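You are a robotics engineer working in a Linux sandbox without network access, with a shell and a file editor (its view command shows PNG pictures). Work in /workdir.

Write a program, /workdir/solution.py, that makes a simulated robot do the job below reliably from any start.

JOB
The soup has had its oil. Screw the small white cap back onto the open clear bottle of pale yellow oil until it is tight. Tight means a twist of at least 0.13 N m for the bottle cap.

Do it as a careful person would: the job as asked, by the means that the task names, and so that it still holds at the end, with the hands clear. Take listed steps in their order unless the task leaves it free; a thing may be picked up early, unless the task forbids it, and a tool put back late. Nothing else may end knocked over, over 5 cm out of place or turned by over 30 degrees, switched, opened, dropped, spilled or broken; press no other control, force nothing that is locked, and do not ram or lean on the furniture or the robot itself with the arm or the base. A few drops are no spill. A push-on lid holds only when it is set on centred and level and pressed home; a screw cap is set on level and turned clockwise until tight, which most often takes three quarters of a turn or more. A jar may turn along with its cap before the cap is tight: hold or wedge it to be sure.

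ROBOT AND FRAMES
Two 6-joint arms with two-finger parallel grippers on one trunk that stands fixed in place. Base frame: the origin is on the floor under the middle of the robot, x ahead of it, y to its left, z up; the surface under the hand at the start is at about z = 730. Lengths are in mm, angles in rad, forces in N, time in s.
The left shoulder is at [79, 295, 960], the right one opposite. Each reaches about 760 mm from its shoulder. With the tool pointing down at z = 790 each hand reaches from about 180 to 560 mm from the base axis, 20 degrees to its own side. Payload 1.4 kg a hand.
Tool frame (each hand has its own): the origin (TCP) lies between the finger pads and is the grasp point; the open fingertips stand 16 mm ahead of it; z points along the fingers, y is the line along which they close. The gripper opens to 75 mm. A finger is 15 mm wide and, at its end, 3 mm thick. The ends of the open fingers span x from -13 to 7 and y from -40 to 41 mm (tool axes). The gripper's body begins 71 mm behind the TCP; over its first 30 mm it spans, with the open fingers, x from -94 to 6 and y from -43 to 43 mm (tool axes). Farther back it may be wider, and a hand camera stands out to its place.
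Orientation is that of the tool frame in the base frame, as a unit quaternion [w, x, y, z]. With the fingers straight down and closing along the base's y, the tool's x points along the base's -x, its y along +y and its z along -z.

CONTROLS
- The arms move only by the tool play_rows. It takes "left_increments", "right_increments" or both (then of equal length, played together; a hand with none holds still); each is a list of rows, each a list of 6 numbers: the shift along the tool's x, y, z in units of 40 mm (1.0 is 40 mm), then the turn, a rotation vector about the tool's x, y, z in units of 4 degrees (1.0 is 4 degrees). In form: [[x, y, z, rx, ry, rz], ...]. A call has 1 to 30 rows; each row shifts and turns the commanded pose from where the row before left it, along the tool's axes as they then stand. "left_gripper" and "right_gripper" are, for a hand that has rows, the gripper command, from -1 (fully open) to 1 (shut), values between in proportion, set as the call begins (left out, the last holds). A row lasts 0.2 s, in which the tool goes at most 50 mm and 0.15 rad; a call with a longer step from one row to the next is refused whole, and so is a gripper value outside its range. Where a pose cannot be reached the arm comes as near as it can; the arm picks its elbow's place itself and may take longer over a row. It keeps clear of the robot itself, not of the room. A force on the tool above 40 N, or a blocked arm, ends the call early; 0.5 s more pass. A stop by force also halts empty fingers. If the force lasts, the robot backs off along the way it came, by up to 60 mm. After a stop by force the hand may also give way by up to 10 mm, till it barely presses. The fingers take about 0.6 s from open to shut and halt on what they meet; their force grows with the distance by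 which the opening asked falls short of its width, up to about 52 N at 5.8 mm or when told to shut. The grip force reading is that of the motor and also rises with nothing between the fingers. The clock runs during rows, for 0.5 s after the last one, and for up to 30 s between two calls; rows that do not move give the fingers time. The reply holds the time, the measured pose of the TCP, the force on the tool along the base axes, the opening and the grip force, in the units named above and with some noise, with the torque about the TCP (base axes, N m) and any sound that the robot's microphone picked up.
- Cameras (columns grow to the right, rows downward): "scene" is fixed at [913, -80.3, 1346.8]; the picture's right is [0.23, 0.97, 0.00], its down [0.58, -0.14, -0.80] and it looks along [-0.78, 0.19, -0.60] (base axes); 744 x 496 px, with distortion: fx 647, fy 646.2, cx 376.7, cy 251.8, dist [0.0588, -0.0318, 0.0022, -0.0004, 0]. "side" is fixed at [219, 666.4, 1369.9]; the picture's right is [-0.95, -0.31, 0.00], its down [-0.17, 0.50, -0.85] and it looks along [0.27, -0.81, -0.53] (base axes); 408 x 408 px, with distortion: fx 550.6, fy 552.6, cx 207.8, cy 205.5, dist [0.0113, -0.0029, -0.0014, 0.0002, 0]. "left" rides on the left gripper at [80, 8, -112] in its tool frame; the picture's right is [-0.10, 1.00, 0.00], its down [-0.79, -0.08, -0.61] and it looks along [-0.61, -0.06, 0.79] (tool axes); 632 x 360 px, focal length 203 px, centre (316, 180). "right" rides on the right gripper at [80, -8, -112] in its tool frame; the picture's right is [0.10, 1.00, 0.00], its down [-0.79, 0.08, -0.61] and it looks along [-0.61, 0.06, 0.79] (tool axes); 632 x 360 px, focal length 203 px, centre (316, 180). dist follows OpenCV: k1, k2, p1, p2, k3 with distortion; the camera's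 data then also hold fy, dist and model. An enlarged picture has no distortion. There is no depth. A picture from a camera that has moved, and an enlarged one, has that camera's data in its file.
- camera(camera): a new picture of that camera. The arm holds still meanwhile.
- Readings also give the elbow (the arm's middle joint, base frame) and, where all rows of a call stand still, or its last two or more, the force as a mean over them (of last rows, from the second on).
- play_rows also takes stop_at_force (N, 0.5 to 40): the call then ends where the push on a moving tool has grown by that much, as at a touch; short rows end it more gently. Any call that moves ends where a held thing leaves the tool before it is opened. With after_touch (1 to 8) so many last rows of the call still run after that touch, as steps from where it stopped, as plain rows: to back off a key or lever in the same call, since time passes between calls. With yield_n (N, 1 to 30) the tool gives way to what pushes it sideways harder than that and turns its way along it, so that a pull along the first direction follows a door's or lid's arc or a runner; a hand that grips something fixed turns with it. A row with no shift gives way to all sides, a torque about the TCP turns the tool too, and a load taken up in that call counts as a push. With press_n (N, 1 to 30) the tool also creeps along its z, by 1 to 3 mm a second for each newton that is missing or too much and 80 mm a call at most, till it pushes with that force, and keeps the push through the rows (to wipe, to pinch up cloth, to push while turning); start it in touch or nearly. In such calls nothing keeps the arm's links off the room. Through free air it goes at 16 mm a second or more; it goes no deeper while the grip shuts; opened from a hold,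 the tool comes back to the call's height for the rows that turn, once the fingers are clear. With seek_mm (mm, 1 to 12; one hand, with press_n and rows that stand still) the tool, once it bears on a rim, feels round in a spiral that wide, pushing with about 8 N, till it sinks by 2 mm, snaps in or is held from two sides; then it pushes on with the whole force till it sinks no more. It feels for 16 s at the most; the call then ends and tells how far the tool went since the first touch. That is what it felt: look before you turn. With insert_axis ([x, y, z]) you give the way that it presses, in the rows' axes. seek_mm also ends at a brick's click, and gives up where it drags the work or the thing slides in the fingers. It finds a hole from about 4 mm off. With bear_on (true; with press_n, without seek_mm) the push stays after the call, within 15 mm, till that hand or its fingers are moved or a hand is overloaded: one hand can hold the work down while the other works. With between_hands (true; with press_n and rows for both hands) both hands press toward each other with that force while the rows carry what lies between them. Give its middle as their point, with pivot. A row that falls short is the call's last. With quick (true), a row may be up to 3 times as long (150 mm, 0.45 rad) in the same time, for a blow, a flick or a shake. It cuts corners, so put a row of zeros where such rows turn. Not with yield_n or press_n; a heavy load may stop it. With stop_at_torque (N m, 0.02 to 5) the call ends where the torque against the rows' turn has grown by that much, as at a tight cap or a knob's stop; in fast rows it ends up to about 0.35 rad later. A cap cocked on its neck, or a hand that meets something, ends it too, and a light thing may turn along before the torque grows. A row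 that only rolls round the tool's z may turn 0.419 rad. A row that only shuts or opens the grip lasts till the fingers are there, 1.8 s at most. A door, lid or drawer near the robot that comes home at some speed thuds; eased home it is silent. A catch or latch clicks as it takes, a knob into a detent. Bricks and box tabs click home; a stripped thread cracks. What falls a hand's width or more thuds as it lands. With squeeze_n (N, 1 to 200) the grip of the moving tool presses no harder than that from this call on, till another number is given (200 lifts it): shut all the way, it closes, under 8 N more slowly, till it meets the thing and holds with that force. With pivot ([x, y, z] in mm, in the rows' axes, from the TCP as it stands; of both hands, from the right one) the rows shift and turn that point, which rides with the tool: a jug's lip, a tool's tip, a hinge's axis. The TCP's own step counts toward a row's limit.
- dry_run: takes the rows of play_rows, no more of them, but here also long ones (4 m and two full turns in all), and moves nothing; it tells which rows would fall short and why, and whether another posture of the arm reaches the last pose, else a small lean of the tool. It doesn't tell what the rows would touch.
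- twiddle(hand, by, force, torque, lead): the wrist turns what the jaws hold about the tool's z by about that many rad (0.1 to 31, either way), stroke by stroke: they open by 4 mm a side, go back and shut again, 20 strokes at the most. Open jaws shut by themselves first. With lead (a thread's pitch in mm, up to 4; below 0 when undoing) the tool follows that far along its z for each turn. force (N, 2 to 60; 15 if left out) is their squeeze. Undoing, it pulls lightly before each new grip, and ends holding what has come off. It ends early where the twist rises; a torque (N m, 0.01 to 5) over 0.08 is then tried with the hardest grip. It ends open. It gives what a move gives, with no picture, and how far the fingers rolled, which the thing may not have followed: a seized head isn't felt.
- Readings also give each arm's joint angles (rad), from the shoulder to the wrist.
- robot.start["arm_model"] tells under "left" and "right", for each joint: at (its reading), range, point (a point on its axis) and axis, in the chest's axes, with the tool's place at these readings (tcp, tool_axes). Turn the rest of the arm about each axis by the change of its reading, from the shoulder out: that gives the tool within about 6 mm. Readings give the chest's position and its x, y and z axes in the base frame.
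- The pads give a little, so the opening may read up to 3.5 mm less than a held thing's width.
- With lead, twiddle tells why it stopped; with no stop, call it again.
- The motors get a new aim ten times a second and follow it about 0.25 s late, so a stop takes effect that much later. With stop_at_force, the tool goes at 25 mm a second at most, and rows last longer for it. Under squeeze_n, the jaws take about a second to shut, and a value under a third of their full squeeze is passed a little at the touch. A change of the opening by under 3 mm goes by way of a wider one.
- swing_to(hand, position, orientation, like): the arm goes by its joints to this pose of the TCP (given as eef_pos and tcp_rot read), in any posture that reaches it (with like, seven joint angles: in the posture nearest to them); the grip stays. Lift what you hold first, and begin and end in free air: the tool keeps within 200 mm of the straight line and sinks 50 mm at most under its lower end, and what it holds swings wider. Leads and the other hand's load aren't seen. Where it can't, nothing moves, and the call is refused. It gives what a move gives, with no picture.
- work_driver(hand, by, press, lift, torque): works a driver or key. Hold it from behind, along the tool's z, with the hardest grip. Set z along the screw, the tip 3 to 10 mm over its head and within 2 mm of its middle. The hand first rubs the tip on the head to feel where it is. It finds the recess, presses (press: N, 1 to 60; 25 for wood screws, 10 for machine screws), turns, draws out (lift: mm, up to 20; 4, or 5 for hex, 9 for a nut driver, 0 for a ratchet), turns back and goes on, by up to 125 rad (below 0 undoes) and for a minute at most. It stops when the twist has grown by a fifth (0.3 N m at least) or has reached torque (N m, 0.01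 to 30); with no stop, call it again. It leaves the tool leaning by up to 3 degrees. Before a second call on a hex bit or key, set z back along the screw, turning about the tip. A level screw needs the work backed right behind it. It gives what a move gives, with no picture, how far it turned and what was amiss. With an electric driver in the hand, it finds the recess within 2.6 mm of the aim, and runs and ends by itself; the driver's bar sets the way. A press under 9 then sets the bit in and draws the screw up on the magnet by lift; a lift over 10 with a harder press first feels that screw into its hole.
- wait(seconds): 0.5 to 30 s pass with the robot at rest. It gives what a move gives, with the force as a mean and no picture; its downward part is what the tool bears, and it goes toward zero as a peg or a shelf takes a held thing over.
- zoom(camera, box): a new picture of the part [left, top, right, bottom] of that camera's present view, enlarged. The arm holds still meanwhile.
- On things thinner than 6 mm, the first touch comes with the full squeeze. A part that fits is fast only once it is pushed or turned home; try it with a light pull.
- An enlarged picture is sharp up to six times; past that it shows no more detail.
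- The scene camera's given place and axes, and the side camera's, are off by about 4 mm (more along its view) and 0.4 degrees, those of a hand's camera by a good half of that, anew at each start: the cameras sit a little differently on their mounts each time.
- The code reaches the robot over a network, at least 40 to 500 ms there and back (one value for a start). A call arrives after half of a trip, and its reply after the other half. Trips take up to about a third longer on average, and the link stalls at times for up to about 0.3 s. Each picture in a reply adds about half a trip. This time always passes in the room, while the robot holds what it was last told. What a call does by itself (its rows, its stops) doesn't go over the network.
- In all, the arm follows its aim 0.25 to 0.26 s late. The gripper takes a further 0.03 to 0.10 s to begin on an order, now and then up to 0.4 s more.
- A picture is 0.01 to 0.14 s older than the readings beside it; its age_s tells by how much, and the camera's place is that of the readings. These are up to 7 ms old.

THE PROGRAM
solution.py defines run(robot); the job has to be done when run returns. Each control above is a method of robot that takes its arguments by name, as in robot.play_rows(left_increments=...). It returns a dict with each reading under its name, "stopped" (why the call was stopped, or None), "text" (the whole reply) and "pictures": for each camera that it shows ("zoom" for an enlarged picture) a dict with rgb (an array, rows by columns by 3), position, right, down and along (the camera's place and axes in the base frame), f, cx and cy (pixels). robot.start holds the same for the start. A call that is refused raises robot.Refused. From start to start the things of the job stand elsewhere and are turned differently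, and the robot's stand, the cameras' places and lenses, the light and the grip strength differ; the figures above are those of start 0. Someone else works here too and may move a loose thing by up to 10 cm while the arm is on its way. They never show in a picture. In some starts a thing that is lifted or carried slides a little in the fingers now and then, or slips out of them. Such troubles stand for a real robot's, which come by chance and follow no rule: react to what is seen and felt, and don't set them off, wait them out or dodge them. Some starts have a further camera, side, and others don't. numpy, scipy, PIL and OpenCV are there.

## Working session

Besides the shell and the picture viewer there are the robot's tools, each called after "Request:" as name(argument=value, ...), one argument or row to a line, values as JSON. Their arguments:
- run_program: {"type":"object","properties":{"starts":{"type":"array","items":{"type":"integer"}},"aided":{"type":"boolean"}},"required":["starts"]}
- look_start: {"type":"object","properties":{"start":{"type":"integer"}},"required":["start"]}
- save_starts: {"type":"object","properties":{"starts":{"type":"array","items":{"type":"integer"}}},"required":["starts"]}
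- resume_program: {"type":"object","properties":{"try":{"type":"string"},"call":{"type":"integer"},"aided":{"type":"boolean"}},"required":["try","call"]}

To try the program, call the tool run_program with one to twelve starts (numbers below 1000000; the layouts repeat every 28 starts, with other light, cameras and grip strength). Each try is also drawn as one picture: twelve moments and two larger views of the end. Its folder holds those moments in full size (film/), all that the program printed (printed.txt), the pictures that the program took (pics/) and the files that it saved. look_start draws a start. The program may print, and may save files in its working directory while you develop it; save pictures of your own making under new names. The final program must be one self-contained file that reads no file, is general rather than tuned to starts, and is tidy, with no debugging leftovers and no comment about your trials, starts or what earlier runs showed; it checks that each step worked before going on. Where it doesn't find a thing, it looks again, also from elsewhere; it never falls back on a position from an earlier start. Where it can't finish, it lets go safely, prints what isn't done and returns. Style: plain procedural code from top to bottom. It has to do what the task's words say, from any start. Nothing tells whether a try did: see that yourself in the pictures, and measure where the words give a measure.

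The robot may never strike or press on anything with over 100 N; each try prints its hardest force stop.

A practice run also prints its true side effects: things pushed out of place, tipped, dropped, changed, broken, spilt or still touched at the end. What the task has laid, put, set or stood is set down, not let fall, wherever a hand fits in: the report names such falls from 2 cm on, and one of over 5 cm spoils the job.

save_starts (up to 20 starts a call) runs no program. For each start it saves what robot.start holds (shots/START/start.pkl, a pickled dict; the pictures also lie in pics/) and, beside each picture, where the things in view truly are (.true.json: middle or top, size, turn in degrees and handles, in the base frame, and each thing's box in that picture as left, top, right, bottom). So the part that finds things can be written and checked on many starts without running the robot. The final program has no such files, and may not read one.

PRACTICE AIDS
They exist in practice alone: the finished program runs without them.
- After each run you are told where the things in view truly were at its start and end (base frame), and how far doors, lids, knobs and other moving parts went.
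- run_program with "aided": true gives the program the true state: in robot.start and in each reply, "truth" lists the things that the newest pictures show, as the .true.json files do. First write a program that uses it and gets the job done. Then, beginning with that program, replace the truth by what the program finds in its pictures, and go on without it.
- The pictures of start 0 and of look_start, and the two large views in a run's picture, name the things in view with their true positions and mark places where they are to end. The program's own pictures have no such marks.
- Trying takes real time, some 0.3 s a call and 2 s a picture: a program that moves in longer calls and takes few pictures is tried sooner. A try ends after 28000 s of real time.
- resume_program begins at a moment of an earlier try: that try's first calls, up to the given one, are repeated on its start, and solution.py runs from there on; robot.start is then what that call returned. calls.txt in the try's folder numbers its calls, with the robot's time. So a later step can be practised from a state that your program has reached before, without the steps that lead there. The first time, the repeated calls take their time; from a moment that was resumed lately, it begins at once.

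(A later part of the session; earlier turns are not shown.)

```bash
cd /workdir/dev; cat p0*.py p1*.py p2*.py p3*.py
```

```text
"""Screw the small white cap onto the open oil bottle.

The arms' readings are off by several degrees, so every picture is matched to the tablecloth's
print, which gives the true pose of the camera and of its hand.  The job then goes:

1. Find the bottle's mouth and the cap, and map what else stands on the table.
2. Where the hands have no room or reach, carry the bottle and the cap to where they have.
3. Hold the bottle's body with the right hand.
4. Take the cap with the left hand, lower it level over the neck, and turn it clockwise till tight.
5. Stand the bottle back where it was, and lift both hands clear.

Lengths are in mm and angles in rad.  A pose is a 4x4 matrix in the base frame.
"""
import cv2
import numpy as np
from scipy import ndimage
from scipy.spatial.transform import Rotation

TABLE = 730.0
UP = np.array([0.0, 0.0, 1.0])
DEG = np.pi / 180


class Trouble(Exception):
    """A step did not work; the text says what is not done."""


# ---------------------------------------------------------------- geometry

def rot(vector):
    return Rotation.from_rotvec(vector).as_matrix()


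def rotvec(matrix):
    return Rotation.from_matrix(matrix).as_rotvec()


def frame(place, axes=np.eye(3)):
    pose = np.eye(4)
    pose[:3, :3], pose[:3, 3] = axes, place
    return pose


def apply(pose, points):
    return np.asarray(points, float) @ pose[:3, :3].T + pose[:3, 3]


def nudged(pose, step):
    """The pose shifted by step[:3] and turned about its own origin by step[3:], in base axes."""
    return frame(pose[:3, 3] + step[:3], rot(step[3:]) @ pose[:3, :3])


def gap(pose, goal):
    """The step that nudges pose onto goal."""
    return np.r_[goal[:3, 3] - pose[:3, 3], rotvec(goal[:3, :3] @ pose[:3, :3].T)]


def tool_axes(heading, tilt):
    """Fingers down, then raised by tilt toward heading; they close along a level line."""
    return rot(UP * heading) @ rot([0, -tilt, 0]) @ np.diag([-1.0, 1.0, -1.0])


def level(heading):
    return np.array([np.cos(heading), np.sin(heading), 0.0])


def wrap(angle, period=2 * np.pi):
    return (angle + period / 2) % period - period / 2


# ---------------------------------------------------------------- cameras

def given_pose(picture):
    axes = np.c_[picture["right"], picture["down"], picture["along"]]
    return frame(picture["position"], Rotation.from_matrix(axes).as_matrix())


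def project(view, points):
    """Pixel coordinates of base-frame points; far outside the picture for those behind it."""
    d = (np.asarray(points) - view["pose"][:3, 3]) @ view["pose"][:3, :3]
    depth = np.maximum(d[..., 2], 1e-3)
    x, y = d[..., 0] / depth, d[..., 1] / depth
    if view.get("dist") is not None:
        k1, k2, p1, p2, k3 = view["dist"]
        r2 = np.minimum(x * x + y * y, 1.0)
        scale = 1 + r2 * (k1 + r2 * (k2 + r2 * k3))
        x, y = (x * scale + 2 * p1 * x * y + p2 * (r2 + 2 * x * x),
                y * scale + 2 * p2 * x * y + p1 * (r2 + 2 * y * y))
    pixels = np.stack([view["f"] * x + view["cx"], view.get("fy", view["f"]) * y + view["cy"]], -1) - 0.5
    pixels[d[..., 2] < 1] = -1e4
    return np.clip(pixels, -1e4, 1e4).astype(np.float32)


def sample(view, image, points):
    """The image's values at a 2-D array of base-frame points, and which of them are in view."""
    pixels = project(view, points)
    rows, columns = image.shape[:2]
    seen = (pixels.min(-1) > 0) & (pixels[..., 0] < columns - 1) & (pixels[..., 1] < rows - 1)
    return cv2.remap(image, pixels, None, cv2.INTER_LINEAR, borderMode=cv2.BORDER_REPLICATE), seen


def on_table(pose, rays):
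    """Where rays, given in a camera's axes, meet the table."""
    rays = rays @ pose[:3, :3].T
    return pose[:3, 3] + rays * (TABLE - pose[2, 3]) / rays[:, 2:]


def blur(image, sigma):
    return cv2.GaussianBlur(image, (0, 0), sigma)


def grid(xs, ys, z):
    x, y = np.meshgrid(xs, ys, indexing="ij")
    return np.stack([x, y, np.full_like(x, z)], -1).astype(np.float32)


# ---------------------------------------------------------------- arms

JOINTS = [0, 1, 3, 4, 5, 6]
# Expected size of an arm's reading errors: six joint offsets, the hand camera's shift on its
# mount, the tool's turn on the wrist, and the shift of the whole arm.
ERROR_SIZE = np.r_[[0.5 * DEG] * 3, [1.5 * DEG] * 3, 2.0, 2.0, 4.0, [2.5 * DEG] * 3, [4.0] * 3]


def make_arm(start, hand):
    model, chest = start["arm_model"][hand], np.array(start["chest position"])
    axes = np.array(model["axis"])[JOINTS]
    arm = {"hand": hand, "at": np.array(model["at"])[JOINTS], "range": np.array(model["range"])[JOINTS],
           "points": np.array(model["point"])[JOINTS] + chest,
           "axes": axes / np.linalg.norm(axes, axis=1, keepdims=True),
           "tool": frame(np.array(model["tcp"]) + chest,
                         Rotation.from_matrix(np.array(model["tool_axes"]).T).as_matrix()),
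           "error": np.zeros(len(ERROR_SIZE)), "rest": np.zeros(6), "bears": 0.0, "aim in doubt": False}
    note_reading(arm, start)
    arm["aim"] = arm["read"]
    arm["camera"] = np.linalg.inv(arm["read"]) @ given_pose(start["pictures"][hand])
    return arm


def note_reading(arm, reply):
    place, quaternion, angles, arm["width"] = (
        reply[f"{arm['hand']}_{name}"] for name in ("eef_pos", "tcp_rot", "joint angles", "grip_width"))
    arm["stand"] = {"position": place, "orientation": quaternion, "like": angles}
    arm["read"] = frame(place, Rotation.from_quat(np.roll(quaternion, -1)).as_matrix())
    arm["q"] = inverse(arm, arm["read"], np.array(angles)[JOINTS])[0]


def linkage(arm, q):
    """The tool's pose at these joint angles, and a point and the direction of each joint's axis."""
    chain, points, axes = np.eye(4), [], []
    for point, axis, turn in zip(arm["points"], arm["axes"], rot(arm["axes"] * (q - arm["at"])[:, None])):
        points.append(apply(chain, point))
        axes.append(chain[:3, :3] @ axis)
        chain = chain @ frame(point - turn @ point, turn)
    return chain @ arm["tool"], np.array(points), np.array(axes)


def forward(arm, q):
    return linkage(arm, q)[0]


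def inverse(arm, goal, q):
    """Joint angles near q for a pose as the motors read it, and how far they fall short."""
    weight = np.r_[1, 1, 1, 200, 200, 200]
    for _ in range(40):
        pose, points, axes = linkage(arm, q)
        miss = gap(pose, goal) * weight
        jacobian = np.c_[np.cross(axes, pose[:3, 3] - points), axes].T * weight[:, None]
        if np.linalg.norm(miss) < 0.02:
            break
        step = np.linalg.solve(jacobian.T @ jacobian + 50 * np.eye(6), jacobian.T @ miss)
        q = np.clip(q + step / max(1, np.abs(step).max() / 0.4), *arm["range"].T)
    return q, np.linalg.norm(miss)


def modelled(arm, q, read, error):
    """The tool's true pose, by the error model, where the motors read q and read."""
    pose = nudged(read, gap(forward(arm, q), forward(arm, q + error[:6])))
    return frame(error[12:]) @ pose @ frame(0, rot(error[9:12]))


def mount(arm, error):
    """The hand camera's true pose in the tool frame, by the error model."""
    return arm["camera"] @ frame(error[6:9])


def true_pose(arm):
    """The model's pose, plus what the hand's last picture showed beyond the model."""
    return nudged(modelled(arm, arm["q"], arm["read"], arm["error"]), arm["rest"])


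def joints_for(arm, goal, q):
    """The joint readings near q at which the tool is truly at goal, and how far they fall short."""
    error = arm["error"]
    bare = frame(-error[12:]) @ nudged(goal, -arm["rest"]) @ frame(0, rot(-error[9:12]))
    q, short = inverse(arm, bare, q + error[:6])
    return q - error[:6], short


def hand_parts(arm, opening):
    """Points that fill each convex part of the hand, in the tool frame."""
    near, side = opening / 2, arm["camera"][1, 3]
    wide = max(45, near + 28)
    # Each part runs from one cross-section (x from, x to, y from, y to, z) to another.
    sections = [[(-94, 7, -wide, wide, -56), (-94, 7, -wide, wide, -90)],
                [(-75, -13, -31, 31, -90), (-75, -13, -31, 31, -136)],
                [(-120, -13, -33, 33, -136), (-120, -13, -33, 33, -200)],
                [(-85, 10, -40, 40, -200), (-85, 35, -40, 40, -310)],
                [(-13, 76, side - 12, side + 12, -120), (-13, 76, side - 12, side + 12, -136)],
                [(70, 100, side - 15, side + 15, -113), (70, 100, side - 15, side + 15, -137)]]
    for sign in (-1, 1):
        finger = [(front, 7, sign * near, sign * (near + thick), z)
                  for front, thick, z in ((-5, 3, 16), (-40, 16, -22), (-94, 28, -56))]
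        sections += [finger[:2], finger[1:]]
    a, b, c = np.mgrid[0:1:9j, 0:1:9j, 0:1:7j].reshape(3, -1, 1)
    first, last = np.array(sections, float).transpose(1, 2, 0)[:, :, None]
    x0, x1, y0, y1, z = first + c * (last - first)
    return np.stack([x0 + a * (x1 - x0), y0 + b * (y1 - y0), z], -1).transpose(1, 0, 2)


# ---------------------------------------------------------------- where the cameras truly are
# The tablecloth's print is matched between pictures.  One adjustment then gives the true pose
# of every picture and the errors of both arms.

CELL = 1.5
CLOTH = grid(np.arange(100, 900, CELL), np.arange(-600, 700, CELL), TABLE)
PATCH = 16
FIXED_SIZE = np.r_[[6.0] * 3, [0.4 * DEG] * 3]
REST_SIZE = np.r_[[1.0] * 3, [0.25 * DEG] * 3]


def cloth_print(view):
    """The picture's red pattern laid onto the table, and where whole patches of it are sharp."""
    rgb = view["rgb"].astype(np.float32)
    red, seen = sample(view, (rgb[..., 0] - rgb[..., 1]) / (rgb.sum(2) + 60), CLOTH)
    offset = CLOTH - view["pose"][:3, 3].astype(np.float32)
    seen &= (offset @ view["pose"][:3, 2]) ** 2 < 6 * view["f"] * (view["pose"][2, 3] - TABLE)
    pattern = (blur(red, 1) - blur(red, 6)) * seen
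    usable = cv2.erode(seen.astype(np.uint8), np.ones((2 * PATCH + 1,) * 2, np.uint8)) > 0
    usable &= cv2.blur(pattern ** 2, (2 * PATCH + 1,) * 2) > 0.005 ** 2
    return {"pattern": pattern, "usable": usable, "pose": view["pose"]}


def mosaic(views):
    """One print made of those of all pictures whose pose is known."""
    prints = [cloth_print(view) for view in views if view["arm"] is None or view["matches"]][:4]
    weights = [blur(one["usable"].astype(np.float32), 10) + 1e-4 for one in prints]
    return {"pattern": sum(one["pattern"] * weight for one, weight in zip(prints, weights)) / sum(weights),
            "usable": np.any([one["usable"] for one in prints], axis=0)}


def match_prints(new, old, reach):
    """Table points of the new print, and the points of the old one that look the same."""
    m = int(reach / CELL)
    edge, here, there = PATCH + m, [], []
    cells = np.argwhere((new["usable"] & old["usable"])[edge:-edge:16, edge:-edge:16]) * 16 + edge
    for i, j in cells:
        score = cv2.matchTemplate(old["pattern"][i - edge:i + edge + 1, j - edge:j + edge + 1],
                                  new["pattern"][i - PATCH:i + PATCH + 1, j - PATCH:j + PATCH + 1],
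                                  cv2.TM_CCOEFF_NORMED)
        peaks = (score > 0.72) & (score == cv2.dilate(score, np.ones((5, 5), np.uint8)))
        for a, b in np.argwhere(peaks[1:-1, 1:-1]) + 1:
            low, high = score[[a - 1, a], [b, b - 1]], score[[a + 1, a], [b, b + 1]]
            shift = np.array([a, b]) - m + 0.5 * (low - high) / (low + high - 2 * score[a, b] - 1e-6)
            here.append(CLOTH[i, j])
            there.append(CLOTH[i, j] + CELL * np.r_[shift, 0])
    return np.array(here, float).reshape(-1, 3), np.array(there, float).reshape(-1, 3)


def table_jacobian(pose, points):
    """How the table points that a camera sees move when the camera is nudged."""
    rays = points - pose[:3, 3]
    motion = np.concatenate([np.broadcast_to(np.eye(3), (len(rays), 3, 3)),
                             np.cross(np.eye(3), rays[:, None]).transpose(0, 2, 1)], 2)
    return (motion - rays[:, :, None] / rays[:, 2, None, None] * motion[:, 2:])[:, :2]


def rays_to(pose, points):
    return (points - pose[:3, 3]) @ pose[:3, :3]


def agreeing(here, there, tolerance):
    if len(here) < 12:
        return np.zeros(len(here), bool)
    chosen = cv2.findHomography(here[:, :2], there[:, :2], cv2.RANSAC, tolerance)[1].ravel() > 0
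    return chosen & (chosen.sum() >= 10)


def rough_pose(view, old, anchor):
    """The pose that fits the old print and moves the anchor least: the print repeats."""
    here, there = match_prints(cloth_print(view), old, 60)
    best, least = view["pose"], 45.0
    for _ in range(6):
        chosen = agreeing(here, there, 3.0)
        if not chosen.any():
            break
        pose, rays = view["pose"], rays_to(view["pose"], here[chosen])
        for _ in range(4):
            points = on_table(pose, rays)
            rows = np.vstack([table_jacobian(pose, points).reshape(-1, 6), np.diag([0.1] * 3 + [10] * 3)])
            miss = np.r_[(there[chosen] - points)[:, :2].ravel(), np.zeros(6)]
            pose = nudged(pose, np.linalg.lstsq(rows, miss, rcond=None)[0])
        moved = np.linalg.norm(apply(pose @ np.linalg.inv(view["pose"]), anchor) - anchor)
        if moved < least:
            best, least = pose, moved
        here, there = here[~chosen], there[~chosen]
    return best


def expected_pose(view, error):
    arm = view["arm"]
    return modelled(arm, view["q"], view["read"], error) @ mount(arm, error)


def adjust(world):
    """Least-squares poses of all pictures and errors of both arms."""
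    views, arms, count = world["views"], [world["left"], world["right"]], len(ERROR_SIZE)
    first = 6 * len(views)
    for _ in range(3):
        normal, pull = np.zeros((first + 2 * count,) * 2), np.zeros(first + 2 * count)

        def add(columns, rows, miss):
            normal[np.ix_(columns, columns)] += rows.T @ rows
            pull[columns] += rows.T @ miss

        for k, arm in enumerate(arms):
            add(first + k * count + np.arange(count), np.diag(1 / ERROR_SIZE), -arm["error"] / ERROR_SIZE)
        for k, view in enumerate(views):
            own = 6 * k + np.arange(6)
            if view["arm"] is None:
                add(own, np.diag(1 / FIXED_SIZE), gap(view["pose"], given_pose(view)) / FIXED_SIZE)
                continue
            error = view["arm"]["error"]
            expected = expected_pose(view, error)
            if "slope" not in view or k == len(views) - 1:
                view["slope"] = np.array([gap(expected, expected_pose(view, error + step)) / step.sum()
                                          for step in np.diag(0.01 * ERROR_SIZE)]).T
            columns = np.r_[own, first + (view["arm"] is arms[1]) * count + np.arange(count)]
            add(columns, np.c_[np.eye(6), -view["slope"]] / REST_SIZE[:, None],
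                gap(view["pose"], expected) / REST_SIZE)
        for a, rays_a, b, rays_b in world["links"]:
            here, there = on_table(views[a]["pose"], rays_a), on_table(views[b]["pose"], rays_b)
            miss = (there - here)[:, :2]
            spread = np.sqrt(1 + (miss ** 2).sum(1, keepdims=True) / (1 + 4 * np.median(miss ** 2)))
            rows = np.concatenate([table_jacobian(views[a]["pose"], here),
                                   -table_jacobian(views[b]["pose"], there)], 2)
            add(np.r_[6 * a + np.arange(6), 6 * b + np.arange(6)],
                (rows / spread[:, :, None]).reshape(-1, 12), (miss / spread).ravel())
        step = np.linalg.solve(normal, pull)
        for k, view in enumerate(views):
            view["pose"] = nudged(view["pose"], step[6 * k:6 * k + 6])
        for k, arm in enumerate(arms):
            arm["error"] = arm["error"] + step[first + k * count:first + (k + 1) * count]
    for view in views:
        if view["arm"] is not None:
            arm = view["arm"]
            arm["rest"] = gap(modelled(arm, view["q"], view["read"], arm["error"]),
                              view["pose"] @ np.linalg.inv(mount(arm, arm["error"])))


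def survey(world, name, picture):
    """Adds a picture to the adjustment and returns it as a view with its true pose."""
    arm, views = world.get(name), world["views"]
    view = dict(picture, name=name, arm=arm, pose=given_pose(picture), matches=0)
    anchor = np.array([450.0, 0.0, TABLE])
    if arm is not None:
        view.update(q=arm["q"], read=arm["read"], pose=true_pose(arm) @ mount(arm, arm["error"]))
        anchor = true_pose(arm)[:3, 3]
    if views and not any(old["name"] == name and old["matches"] for old in views):
        view["pose"] = rough_pose(view, mosaic(views), anchor)
    partners = [k for k, old in enumerate(views) if "print" in old]
    views.append(view)
    links = world["links"]
    for reach in (20, 5):
        new, world["links"], view["matches"] = cloth_print(view), list(links), 0
        for k in partners:
            if np.abs(gap(views[k]["print"]["pose"], views[k]["pose"]) / REST_SIZE).max() > 1.5:
                views[k]["print"] = cloth_print(views[k])
            old = views[k]["print"]
            here, there = match_prints(new, old, reach)
            chosen = agreeing(here, there, 1.5)
            if chosen.any():
                world["links"].append((len(views) - 1, rays_to(new["pose"], here[chosen]),
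                                       k, rays_to(old["pose"], there[chosen])))
                view["matches"] += chosen.sum()
        adjust(world)
    view["print"] = cloth_print(view)
    for old in [old for old in views if old["name"] == name][1:-2]:
        old.pop("print", None)
    return view


def make_world(robot):
    start = robot.start
    world = {"robot": robot, "views": [], "links": []}
    world.update(left=make_arm(start, "left"), right=make_arm(start, "right"))
    world["cameras"] = [name for name in ("scene", "side", "right", "left") if name in start["pictures"]]
    for name in world["cameras"]:
        survey(world, name, start["pictures"][name])
    return world


def look(world, name):
    """A new picture with its true pose."""
    picture = world["robot"].camera(camera=name)["pictures"][name]
    if name in ("left", "right"):
        return survey(world, name, picture)
    return dict(next(view for view in world["views"] if view["name"] == name), rgb=picture["rgb"])


def close_up(world, view, point, radius):
    """An enlarged picture round a point, from a camera that has not moved since view."""
    u, v = project(view, np.array([point]))[0]
    rows, columns = view["rgb"].shape[:2]
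    half = np.clip(view["f"] * radius / ((point - view["pose"][:3, 3]) @ view["pose"][:3, 2]),
                   rows / 12, rows / 2)
    wide = half * columns / rows
    u, v = np.clip(u, wide, columns - wide), np.clip(v, half, rows - half)
    box = [int(u - wide), int(v - half), int(u + wide), int(v + half)]
    picture = world["robot"].zoom(camera=view["name"], box=box)["pictures"]["zoom"]
    return dict(picture, name=view["name"], pose=view["pose"])
```

```bash
cd /workdir/dev; cat p4*.py p5*.py
```

```text
# ---------------------------------------------------------------- moving

SAFE_HEIGHT = TABLE + 200
OPEN = 75.0
# How far a joint's command must lead it before its friction lets it move.
SLACK = np.array([4, 15, 8, 5, 5, 5]) * 1e-3
STIFFNESS = np.array([80, 80, 80, 10, 10, 10]) * 1e3  # N mm per rad


def renew_aim(world, arm):
    """Commands the pose at which the hand stands, so that its aim is known; tells whether that worked."""
    try:
        reply = world["robot"].swing_to(hand=arm["hand"], **arm["stand"])
    except world["robot"].Refused:
        return False
    arm["aim"] = arm["read"]
    note_reading(arm, reply)
    return True


def play(world, arm, aims, **options):
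    """Plays one row for each aim (a pose as the motors read it)."""
    for first in range(0, len(aims), 30):
        chain = np.array([arm["aim"], *aims[first:first + 30]])
        steps = np.linalg.inv(chain[:-1]) @ chain[1:]
        rows = np.c_[steps[:, :3, 3] / 40, rotvec(steps[:, :3, :3]) / (4 * DEG)]
        reply = world["robot"].play_rows(**{arm["hand"] + "_increments": rows.tolist()}, **options)
        for hand in ("left", "right"):
            note_reading(world[hand], reply)
        arm["aim"] = chain[-1]
        if reply["stopped"] or "out of reach" in reply["text"]:
            arm["aim"], arm["aim in doubt"] = aim_for(arm, arm["q"]), True
            renew_aim(world, arm)
            return dict(reply, stopped=reply["stopped"] or "out of reach")
    return reply


def steps_to(start, goal, shift, turn):
    step = gap(start, goal)
    count = int(np.ceil(max(np.linalg.norm(step[:3]) / shift, np.linalg.norm(step[3:]) / turn, 1)))
    return [nudged(start, step * k / count) for k in range(1, count + 1)]


def sag(arm, q):
    """How far each joint gives under the upward force that the hand is to bear."""
    pose, points, axes = linkage(arm, q)
    return np.cross(axes, pose[:3, 3] - points)[:, 2] * arm["bears"] / STIFFNESS


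def aim_for(arm, q, lead=0):
    return forward(arm, q + sag(arm, q) + lead)


def present_lead(arm):
    return inverse(arm, arm["aim"], arm["q"])[0] - arm["q"] - sag(arm, arm["q"])


def steer(world, arm, path, free=True, **options):
    """Takes the joints through these readings, each led by its slack.  A free move must not be stopped."""
    aims, q, lead = [arm["aim"]], arm["q"], present_lead(arm)
    for next_q in path:
        lead, q = np.clip(lead + 4 * (next_q - q), -0.9 * SLACK, 0.9 * SLACK), next_q
        aims += steps_to(aims[-1], aim_for(arm, q, lead), 48, 0.145)
    reply = play(world, arm, aims[1:], **options)
    if free and reply["stopped"]:
        raise Trouble(f"the {arm['hand']} hand was stopped on its way: {reply['stopped']}")
    return reply


def joint_path(arm, poses):
    path = [arm["q"]]
    for pose in poses:
        q, short = joints_for(arm, pose, path[-1])
        if short > 1:
            raise Trouble(f"the {arm['hand']} hand cannot reach {pose[:3, 3].round()}")
        path.append(q)
    return path[1:]


def move(world, arm, *goals, shift=25.0, turn=0.11, **options):
    """Straight lines through true poses."""
    poses = [true_pose(arm)]
    for goal in goals:
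        poses += steps_to(poses[-1], goal, shift, turn)
    return steer(world, arm, joint_path(arm, poses[1:]), **options)


def settle(world, arm, goal, within=1.4):
    """Works the joints' friction off until the tool is truly at goal, asking less with each try."""
    for allowed in within + np.linspace(0, 1, 14) ** 2 * 4:
        left = gap(true_pose(arm), goal)
        if np.linalg.norm(left[:3]) < allowed and np.linalg.norm(left[3:]) < 0.015 * allowed:
            return
        miss = joint_path(arm, [goal])[0] - arm["q"]
        way, lead = np.sign(miss), present_lead(arm)
        lead = np.where(np.abs(miss) > 0.0012, way * np.maximum(0.6 * SLACK, way * lead) + 0.8 * miss, 0.7 * lead)
        play(world, arm, steps_to(arm["aim"], aim_for(arm, arm["q"], np.clip(lead, -0.05, 0.05)), 4, 0.1))
    raise Trouble(f"something keeps the {arm['hand']} hand from its place")


def raised(pose, height):
    return frame(pose[:3, 3] + height * UP, pose[:3, :3])


def reachable(arm, pose, spare=0.04):
    """Whether the arm reaches the pose with that much of each joint's range to spare.

    The elbow stays well bent: near full stretch the joints' friction reads as a large force."""
    q, short = joints_for(arm, pose, arm["at"])
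    within = np.abs(q - arm["range"].mean(1)) < np.ptp(arm["range"], axis=1) / 2 - spare
    return short < 1 and within.all() and q[2] > 0.78 + spare


def leaned(arm, pose):
    """The pose, with the fingers leaned away from the shoulder as far as it takes to reach it."""
    axis = np.cross(pose[:3, 3] - arm["points"][0], UP)
    for lean in np.arange(0, 60, 3) * DEG:
        trial = frame(pose[:3, 3], rot(axis * lean / np.linalg.norm(axis)) @ pose[:3, :3])
        if reachable(arm, trial):
            return trial
    raise Trouble(f"the {arm['hand']} hand cannot reach {pose[:3, 3].round()}")


def way_up(arm, pose):
    """Poses straight above pose, up to where the whole hand is over everything on the table."""
    rise = SAFE_HEIGHT - apply(pose, hand_parts(arm, OPEN))[..., 2].min()
    if rise < 8:
        return []
    return [leaned(arm, raised(pose, height)) for height in np.linspace(0, rise, int(rise / 35) + 2)[1:]]


def rise(world, arm):
    way = way_up(arm, true_pose(arm))
    if way:
        move(world, arm, *way)
    if arm["aim in doubt"]:
        arm["aim in doubt"] = not renew_aim(world, arm)


def go_to(world, arm, pose):
    """Straight up, across by the joints, and straight down to pose, leaning where the reach calls for it."""
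    rise(world, arm)
    way = [*way_up(arm, pose)[::-1], leaned(arm, pose)]
    q = joints_for(arm, way[0], arm["at"])[0]
    steer(world, arm, np.linspace(arm["q"], q, int(np.abs(q - arm["q"]).max() / 0.09) + 2)[1:])
    if len(way) > 1:
        move(world, arm, *way[1:])


def grip(world, arm, opening, squeeze=200):
    """Sets the jaws' opening in mm and waits till they stand still, with the arm relaxed where it is."""
    options = {arm["hand"] + "_gripper": 1 - 2 * opening / OPEN, "squeeze_n": squeeze}
    aims = steps_to(arm["aim"], aim_for(arm, arm["q"]), 40, 0.14)
    play(world, arm, aims + aims[-1:] * 3, **options)
    before = np.inf
    while abs(arm["width"] - opening) > 2 and abs(arm["width"] - before) > 0.6:
        before = arm["width"]
        play(world, arm, [arm["aim"]])
    return arm["width"]


# ---------------------------------------------------------------- measuring the cap and the mouth

CAP_RADIUS, CAP_TOP_RADIUS = 13.0, 12.9
RIM_HEIGHT = 14.8
MOUTH_RADIUS = 9.15
BOTTLE_HEIGHT, BOTTLE_RADIUS = 145.0, 22.0


def circle(pose, radii, count=72):
    """Points round the pose's z axis: one row for each direction, one column for each radius."""
    angles = np.arange(count) * 2 * np.pi / count
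    directions = np.c_[np.cos(angles), np.sin(angles), np.zeros(count)]
    return apply(pose, directions[:, None] * np.reshape(radii, (1, -1, 1)))


def dark_line(profiles):
    """How much darker each place of the radial profiles (0.1 mm apart) is than both its sides."""
    light = cv2.blur(np.log(profiles.mean(2) + 15), (7, 1))
    return np.minimum(np.roll(light, 13, 1), np.roll(light, -13, 1)) * 0.5 \
        + 0.25 * (np.roll(light, 13, 1) + np.roll(light, -13, 1)) - light


def tint(logs):
    """Blue over green, which shadows leave alone: lower on the cap's top than on the cloth."""
    return logs[..., 2] - logs[..., 1]


def end_of_top(profiles):
    """How sharply the tint rises at each place of the radial profiles from the lowest before it."""
    blue = cv2.blur(tint(np.log(profiles + 15)), (3, 3))
    lowest = np.minimum.accumulate(cv2.blur(blue, (9, 1)), axis=1)
    return cv2.filter2D(np.clip(blue - lowest, 0, 0.08), -1, np.r_[[-1.0] * 7, 0, [1.0] * 7][None] / 7)


def fit_circle(view, pose, radius, response, least, freedom):
    """Fits a circle of known radius to a picture, beginning at pose.

    freedom is how far each of the six nudges may go.  Returns the pose and the share of the
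    circle that the picture bears out."""
    first, offsets = pose, np.arange(-45, 46) * 0.1
    image, share = blur(view["rgb"].astype(np.float32), 0.7), 0.0
    for window in (3.0, 2.0, 1.2, 0.8):
        points = circle(pose, radius + offsets)
        profiles, seen = sample(view, image, points)
        score = blur_along(response(profiles)) * (np.abs(offsets) <= window)
        best, good = score.argmax(1), (score.max(1) > least) & seen.all(1)
        if good.sum() < 12:
            return first, 0.0
        found = project(view, points[np.arange(len(best)), best])[good]
        outward = (project(view, points[:, -1]) - project(view, points[:, 0]))[good] / 9
        along = np.gradient(project(view, points[:, 45]), axis=0)[good]
        normal = np.c_[along[:, 1], -along[:, 0]]
        normal /= (normal * outward).sum(1, keepdims=True)

        def misses(trial):
            return ((found - project(view, circle(trial, [radius])[good, 0])) * normal).sum(1)

        for _ in range(5):
            miss = misses(pose)
            slope = np.array([(miss - misses(nudged(pose, step))) / step.sum()
                              for step in np.diag([0.2] * 3 + [0.01] * 3)]).T
            weight = 5 / np.sqrt(1 + (miss / (0.2 * window)) ** 2) ** 2
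            rows = np.vstack([slope * weight[:, None], np.diag(1 / np.array(freedom))])
            pose = nudged(pose, np.linalg.lstsq(rows, np.r_[miss * weight, gap(pose, first) / freedom], rcond=None)[0])
        share = (np.abs(misses(pose)) < 0.35).sum() / len(best)
    return pose, share


def blur_along(score):
    return cv2.blur(score.astype(np.float32), (3, 1))


def ring_search(view, centre, reach, radius, measure):
    """The level place within reach of centre where measure, given the picture laid level, is best."""
    offsets = np.arange(-reach - radius - 4, reach + radius + 4, 0.4)
    points = grid(centre[0] + offsets, centre[1] + offsets, centre[2])
    flat, seen = sample(view, view["rgb"].astype(np.float32), points)
    score = np.where(seen & (np.linalg.norm(points - centre, axis=2) < reach), measure(np.log(flat + 15)), -1)
    return points[np.unravel_index(score.argmax(), score.shape)].astype(float), score.max()


def band(inner, outer, cell=0.4, angle=0.0, width=np.pi):
    """A kernel that takes the mean over a ring, or over a sector of it."""
    x, y = np.mgrid[-int(outer / cell):int(outer / cell) + 1, -int(outer / cell):int(outer / cell) + 1] * cell
    inside = (np.hypot(x, y) >= inner) & (np.hypot(x, y) <= outer) & (np.abs(wrap(np.arctan2(y, x) - angle)) <= width)
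    return (inside / inside.sum()).astype(np.float32)


def mouth_measure(flat, cell=0.4):
    """High where a ring of the mouth's size is darker than both its sides, all round."""
    light, score = flat.mean(2), 0
    for angle in np.arange(8) * np.pi / 4:
        inner, ring, outer = (cv2.filter2D(light, -1, band(MOUTH_RADIUS + a, MOUTH_RADIUS + b, cell, angle, np.pi / 8))
                              for a, b in ((-3.6, -1.7), (-0.7, 0.7), (1.7, 3.6)))
        score = score + np.clip(np.minimum(inner, outer) - ring, -0.1, 0.2) / 8
    return score


def cap_measure(flat, cell=0.4):
    """High where the edge of an even disc of the cap's size is less blue than what lies round it."""
    blue, inside = blur(tint(flat), 0.4 / cell), band(0, CAP_TOP_RADIUS - 3, cell)
    mean = cv2.filter2D(blue, -1, inside)
    score = -np.sqrt(np.maximum(cv2.filter2D(blur(blue, 0.7 / cell) ** 2, -1, inside) - mean ** 2, 0))
    for angle in np.arange(8) * np.pi / 4:
        edge, outer = (cv2.filter2D(blue, -1, band(CAP_TOP_RADIUS + a, CAP_TOP_RADIUS + b, cell, angle, np.pi / 8))
                       for a, b in ((-2, -0.4), (0.5, 3)))
        score = score + np.clip(outer - edge, -0.05, 0.07) / 8
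    return score


def measure_mouth(view, guess, reach, height_freedom):
    centre, _ = ring_search(view, guess, reach, MOUTH_RADIUS, mouth_measure)
    pose, share = fit_circle(view, frame(centre), MOUTH_RADIUS, dark_line, 0.15, [9, 9, height_freedom, .02, .02, .01])
    return pose[:3, 3], share


def measure_cap(view, guess, reach, height_freedom):
    fits = [fit_circle(view, frame(ring_search(view, guess, within, CAP_TOP_RADIUS, cap_measure)[0]), CAP_TOP_RADIUS,
                       end_of_top, 0.015, [9, 9, height_freedom, .02, .02, .01]) for within in (reach, 3)]
    pose, share = max(fits, key=lambda fit: fit[1])
    # A cap that lies upside down shows its dark inside, and does not count.
    middle, rim = sample(view, view["rgb"], circle(pose, [5, CAP_TOP_RADIUS - 1]))[0].mean((0, 2))
    return pose[:3, 3], share * (middle > 0.45 * rim)
```

```bash
cd /workdir/dev; cat p6*.py p7*.py
```

```text
# ---------------------------------------------------------------- the table and what stands on it

MAP_CELL = 5.0
MAP = grid(np.arange(100, 800, MAP_CELL), np.arange(-400, 650, MAP_CELL), TABLE)
PLACES = grid(np.arange(200, 780, 1.0), np.arange(-300, 560, 1.0), TABLE)
TALLEST = 160
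TRAY_HEIGHT = 20
SOUP_HEIGHT = 100


def balanced(view):
    """The picture's log colours, zero at the white of the cloth."""
    logs = np.log(blur(view["rgb"].astype(np.float32), 0.7) + 15)
    table, seen = sample(view, logs, MAP[40:110, 30:140])
    table = table[seen] if seen.any() else logs.reshape(-1, 3)
    return logs - np.median(table[table[:, 1] >= np.percentile(table[:, 1], 70)], axis=0)


def disc(radius):
    return cv2.getStructuringElement(cv2.MORPH_ELLIPSE, (2 * int(radius) + 1,) * 2)


def pale(logs):
    return (logs[..., 1] > -0.9) & (logs[..., 1] - logs[..., 2] < 0.1)


def bare_cloth(view):
    """Where, on the CLOTH grid, the picture shows nothing but the flowered cloth."""
    logs, seen = sample(view, balanced(view), CLOTH)
    red, green, blue = logs.transpose(2, 0, 1)
    likely = seen & (green > -1.25) & (green - blue < 0.12)
    flowers = (likely & (np.minimum(red - green, 2 * (blue - green)) > 0.08)).astype(np.uint8)
    flowers = cv2.morphologyEx(flowers, cv2.MORPH_OPEN, disc(1))
    return cv2.morphologyEx(flowers, cv2.MORPH_CLOSE, disc(24 / CELL), borderValue=0) & likely


def largest(mask):
    labels = cv2.connectedComponents(mask.astype(np.uint8))[1]
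    return mask & (labels == np.bincount(labels[mask], minlength=1).argmax())


def map_table(views):
    """How high the things on each cell of MAP may be, and which cells belong to the table.

    Nothing reaches above a line of sight that ends on bare cloth.  The largest covered area is
    the tray, on which only what is coloured in every picture stands tall."""
    heights = np.arange(0, TALLEST, 5.0)[:, None, None]
    voxels = (MAP + heights[..., None] * UP).reshape(-1, MAP.shape[1], 3)
    shape, over_cloth, over_pale, coloured = (len(heights), *MAP.shape[:2]), False, 0, 0
    for view in views:
        eye, logs = view["pose"][:3, 3], balanced(view)
        ends = eye + (voxels - eye) * (eye[2] - TABLE) / np.maximum(eye[2] - voxels[..., 2:], 1)
        cells = ((ends - CLOTH[0, 0]) / CELL).astype(np.float32)
        over_cloth |= cv2.remap(bare_cloth(view), cells[..., 1], cells[..., 0], cv2.INTER_NEAREST) > 0
        white, seen = sample(view, cv2.erode(pale(logs).astype(np.float32), disc(1)), voxels)
        over_pale += seen & (white > 0.5)
        coloured += seen & (sample(view, logs[..., 0], voxels)[0] > -1.2)
    over_cloth = over_cloth.reshape(shape)
    cloth = cv2.morphologyEx(over_cloth[0].astype(np.uint8), cv2.MORPH_OPEN, disc(2))
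    cloth &= largest(cv2.dilate(cloth, disc(5)) > 0)
    table = cv2.fillConvexPoly(np.zeros_like(cloth), cv2.convexHull(cv2.findNonZero(cloth)), 1) > 0
    tops = np.where(over_cloth, heights, TALLEST).min(0) * (cv2.erode(table.astype(np.uint8), disc(3)) > 0)
    covered = cv2.morphologyEx((tops > 0).astype(np.uint8), cv2.MORPH_OPEN, disc(3)) > 0
    tray = cv2.dilate(largest(covered).astype(np.uint8), disc(2)) > 0
    tops = np.where(tray, TRAY_HEIGHT * (tops > 0), tops) * covered
    over_pale, possible = over_pale.reshape(shape), (coloured >= 3).reshape(shape) & ~over_cloth
    solid = possible & (over_pale == 0)
    # A reflection on the soup is pale in one picture only.
    for k in range(int(SOUP_HEIGHT / 5) + 1):
        solid[k] |= cv2.morphologyEx((possible[k] & (over_pale[k] < 2)).astype(np.uint8), cv2.MORPH_OPEN, disc(14)) > 0
    footing = table & (cv2.dilate(covered.astype(np.uint8), disc(30 / MAP_CELL)) > 0)
    tall = cv2.morphologyEx((solid * (heights + 10)).max(0) * footing, cv2.MORPH_OPEN, disc(1))
    return np.maximum(tops, tall).astype(np.float32), table


def best_places(score, places, count, apart):
    found = []
    for _ in range(count):
        best = np.unravel_index(score.argmax(), score.shape)
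        found.append(places[best].astype(float))
        score = np.where(np.linalg.norm(places - places[best], axis=2) < apart, -np.inf, score)
    return found


def likely_mouths(views, height):
    """Places of the mouth, best first: a dark ring at the bottle's height, with yellow oil under it."""
    places, total = PLACES + height * UP, 0
    for view in views:
        logs = balanced(view)
        yellow = np.clip((logs[..., :2].min(2) - logs[..., 2] - 0.1) / 0.2, 0, 1) * (logs[..., 1] > -1.3)
        oil = np.mean([sample(view, yellow.astype(np.float32), PLACES + up * UP)[0] for up in (25, 50, 70)], 0)
        flat, seen = sample(view, np.log(view["rgb"].astype(np.float32) + 15), places)
        ring = cv2.dilate(mouth_measure(flat, 1.0), disc(4))
        total = total + seen * (np.clip(ring - 0.03, 0, 1) + 0.04 * np.minimum(blur(oil, 4), 0.5))
    return best_places(blur(total, 2), places, 4, 30)


def shaded_wall(view, red, places):
    """How much darker the picture is where a cap's wall would face the camera than over and beside it."""
    toward = (view["pose"][:3, 3] - places) * [1, 1, 0]
    toward /= np.linalg.norm(toward, axis=2, keepdims=True) + 1e-6
    wall, aside = places + CAP_RADIUS * toward - 9 * UP, 24 * np.cross(UP, toward)
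    dark, *light = (blur(sample(view, red, points)[0], 2.5) for points in (wall, wall + aside, wall - aside, places))
    return np.clip(np.min(light, 0) - dark, 0, 0.3)


def likely_caps(views, height):
    """Places of the cap's rim, best first: an even white disc, the more so with a shaded wall under it."""
    places, total = PLACES + height * UP, 0
    for view in views:
        logs = balanced(view)
        flat, seen = sample(view, logs, places)
        middle = blur(flat, 4)
        white = seen & (middle[..., 1] > -0.7) & (tint(middle) > -0.25)
        score = np.clip(cap_measure(flat, 1.0), 0, 1) * (1 + 10 * shaded_wall(view, logs[..., 0], places))
        total = total + cv2.dilate(score * white, disc(3))
    return best_places(blur(total, 2), places, 4, 30)


def without_robot(world, view):
    """The view with both arms, as they stand now, painted black."""
    rgb, parts = view["rgb"].copy(), []
    for arm in (world["left"], world["right"]):
        joints = linkage(arm, arm["q"])[1][1:4, None] + np.mgrid[-50:50:3j, -50:50:3j, -50:50:3j].reshape(3, -1).T
        parts += [*apply(true_pose(arm), hand_parts(arm, arm["width"])), joints[:2], joints[1:]]
    for part in parts:
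        ahead = rays_to(view["pose"], part.reshape(-1, 3))[:, 2] > 15
        if ahead.any():
            outline = cv2.convexHull(project(view, part.reshape(-1, 3)[ahead]).astype(np.int32))
            cv2.fillConvexPoly(rgb, outline, (0, 0, 0))
            cv2.polylines(rgb, [outline], True, (0, 0, 0), 7)
    return dict(view, rgb=rgb)


# ---------------------------------------------------------------- planning

# How the left hand takes each thing: the point taken, as a height under the thing's measured top
# and as a place in the tool frame; the jaws' opening; their squeeze; the widths that show it is held.
CAP = {"name": "cap", "depth": 5.5, "in_hand": np.array([1.0, 0, 11]), "opening": 46, "squeeze": 22,
       "widths": (22.5, 27.5), "radius": CAP_RADIUS, "weight": 0.0, "sight": "cap"}
OPEN_BOTTLE = {"name": "bottle", "depth": 18, "in_hand": np.zeros(3), "opening": 56, "squeeze": 45,
               "widths": (17, 24), "radius": BOTTLE_RADIUS, "weight": 1.2, "sight": "mouth"}
CAPPED_BOTTLE = dict(OPEN_BOTTLE, depth=9, widths=(21, 27.5), sight="capped")
TILTS = np.array([0, 12, 24, 32, 40, 47]) * DEG


def column(top, radius):
    """Points that fill the top of an upright cylinder."""
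    return circle(frame(top), np.linspace(0, radius, 8), 32).reshape(-1, 3)


def clearances(world, *things):
    """The distance from every place over MAP to the mapped things and to these, given as points."""
    tops = world["tops"].copy()
    for points in things:
        added = np.zeros_like(tops)
        cells = np.clip(np.round((points[:, :2] - MAP[0, 0, :2]) / MAP_CELL), 0, np.array(tops.shape) - 1).astype(int)
        np.maximum.at(added, tuple(cells.T), points[:, 2] - TABLE)
        tops = np.maximum(tops, cv2.morphologyEx(added, cv2.MORPH_CLOSE, disc(2)))
    solid = (np.arange(0, 300, MAP_CELL)[:, None, None] <= tops) & (tops > 0)
    distance = ndimage.distance_transform_edt(~solid) - ndimage.distance_transform_edt(solid)
    return MAP_CELL * distance.transpose(1, 2, 0)


def room(field, points):
    cells = (np.reshape(points, (-1, 3)) - MAP[0, 0]) / MAP_CELL
    return ndimage.map_coordinates(field, cells.T, order=1, mode="nearest").min()


def azimuth(arm, point):
    return np.arctan2(*(point - arm["points"][0])[1::-1])


def grasp_pose(thing, top, axes):
    return frame(top - thing["depth"] * UP - axes @ thing["in_hand"], axes)


def plan_grasp(world, field, thing, route, tilts):
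    """The left tool's axes that take a thing's top along the route with most room, and that room."""
    arm, best, most = world["left"], (None, -np.inf), -np.inf
    hand = hand_parts(arm, thing["opening"])
    for tilt in tilts:
        for turn in sorted(np.arange(-100, 101, 10) * DEG, key=abs):
            axes = tool_axes(azimuth(arm, route[0]) + turn, tilt)
            poses, cost = [grasp_pose(thing, top, axes) for top in route], 6 * tilt + abs(turn)
            if 20 - cost > most:
                space = min(20, *(room(field, apply(pose, hand)) for pose in poses))
                if space - cost > most and all(reachable(arm, pose, 0.06) for pose in poses):
                    best, most = (axes, space), space - cost
    return best


def plan_carry(world, field, thing, top, target):
    """How to carry a thing low over the table: the tool's axes, the lift, and the room left."""
    for lift in (18, 38):
        route = np.linspace(top, target, int(np.linalg.norm(target - top) / 15) + 3)
        feet = [column(np.r_[point[:2], TABLE + lift], thing["radius"]) for point in route]
        space = room(field, feet) - min(room(field, feet[0]) - 10, 0) * (lift > 18)
        if space >= 8:
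            stations = [top, *np.linspace(top, target, 4) + lift * UP, target]
            axes, space = plan_grasp(world, field, thing, stations, TILTS)
            return axes, lift, space
    return None, 0, -np.inf


def hold_pose(mouth, heading):
    """The right hand lies almost level round the bottle's body, its camera just over the table."""
    return frame(mouth - 61 * UP - 9 * level(heading), tool_axes(heading, 77 * DEG))


def plan_hold(world, field, mouth, least):
    """The right hand's heading, and the left hand's first and last heading in a stroke; or None."""
    left, right, best, most = world["left"], world["right"], None, -np.inf
    hand, turnable = hand_parts(right, OPEN), None
    for heading in np.arange(10, 111, 5) * DEG:
        pose = hold_pose(mouth, heading)
        space = room(field, apply(pose, hand))
        wrist_clear = mouth[0] - 275 * np.cos(heading) - 35 * np.sin(heading) > 210
        if space < least or not wrist_clear or not reachable(right, pose):
            continue
        if turnable is None:
            turnable = [turn for turn in azimuth(left, mouth) + np.arange(0, 120, 5) * DEG
                        if reachable(left, frame(mouth + 24 * UP, tool_axes(turn, 0)), 0.05)]
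        stroke = [turn for turn in turnable if -50 * DEG < turn - heading < 22 * DEG]
        if len(stroke) > 8 and min(space, 25) + len(stroke) > most:
            best, most = {"heading": heading, "stroke": (stroke[-1], stroke[0])}, min(space, 25) + len(stroke)
    return best


def free_places(world, field, top, reach):
    """Where else on bare cloth, within reach of the left shoulder, a thing's top could be; nearest first."""
    inside = cv2.erode(world["table"].astype(np.uint8), disc(50 / MAP_CELL)) > 0
    near = np.linalg.norm((MAP - world["left"]["points"][0])[..., :2], axis=2) < reach
    places = MAP[::4, ::4][(inside & near & (field[..., 1] > 50))[::4, ::4]].astype(float)
    places[:, 2] = top[2]
    return places[np.argsort(np.linalg.norm(places - top, axis=1))][:60]
```

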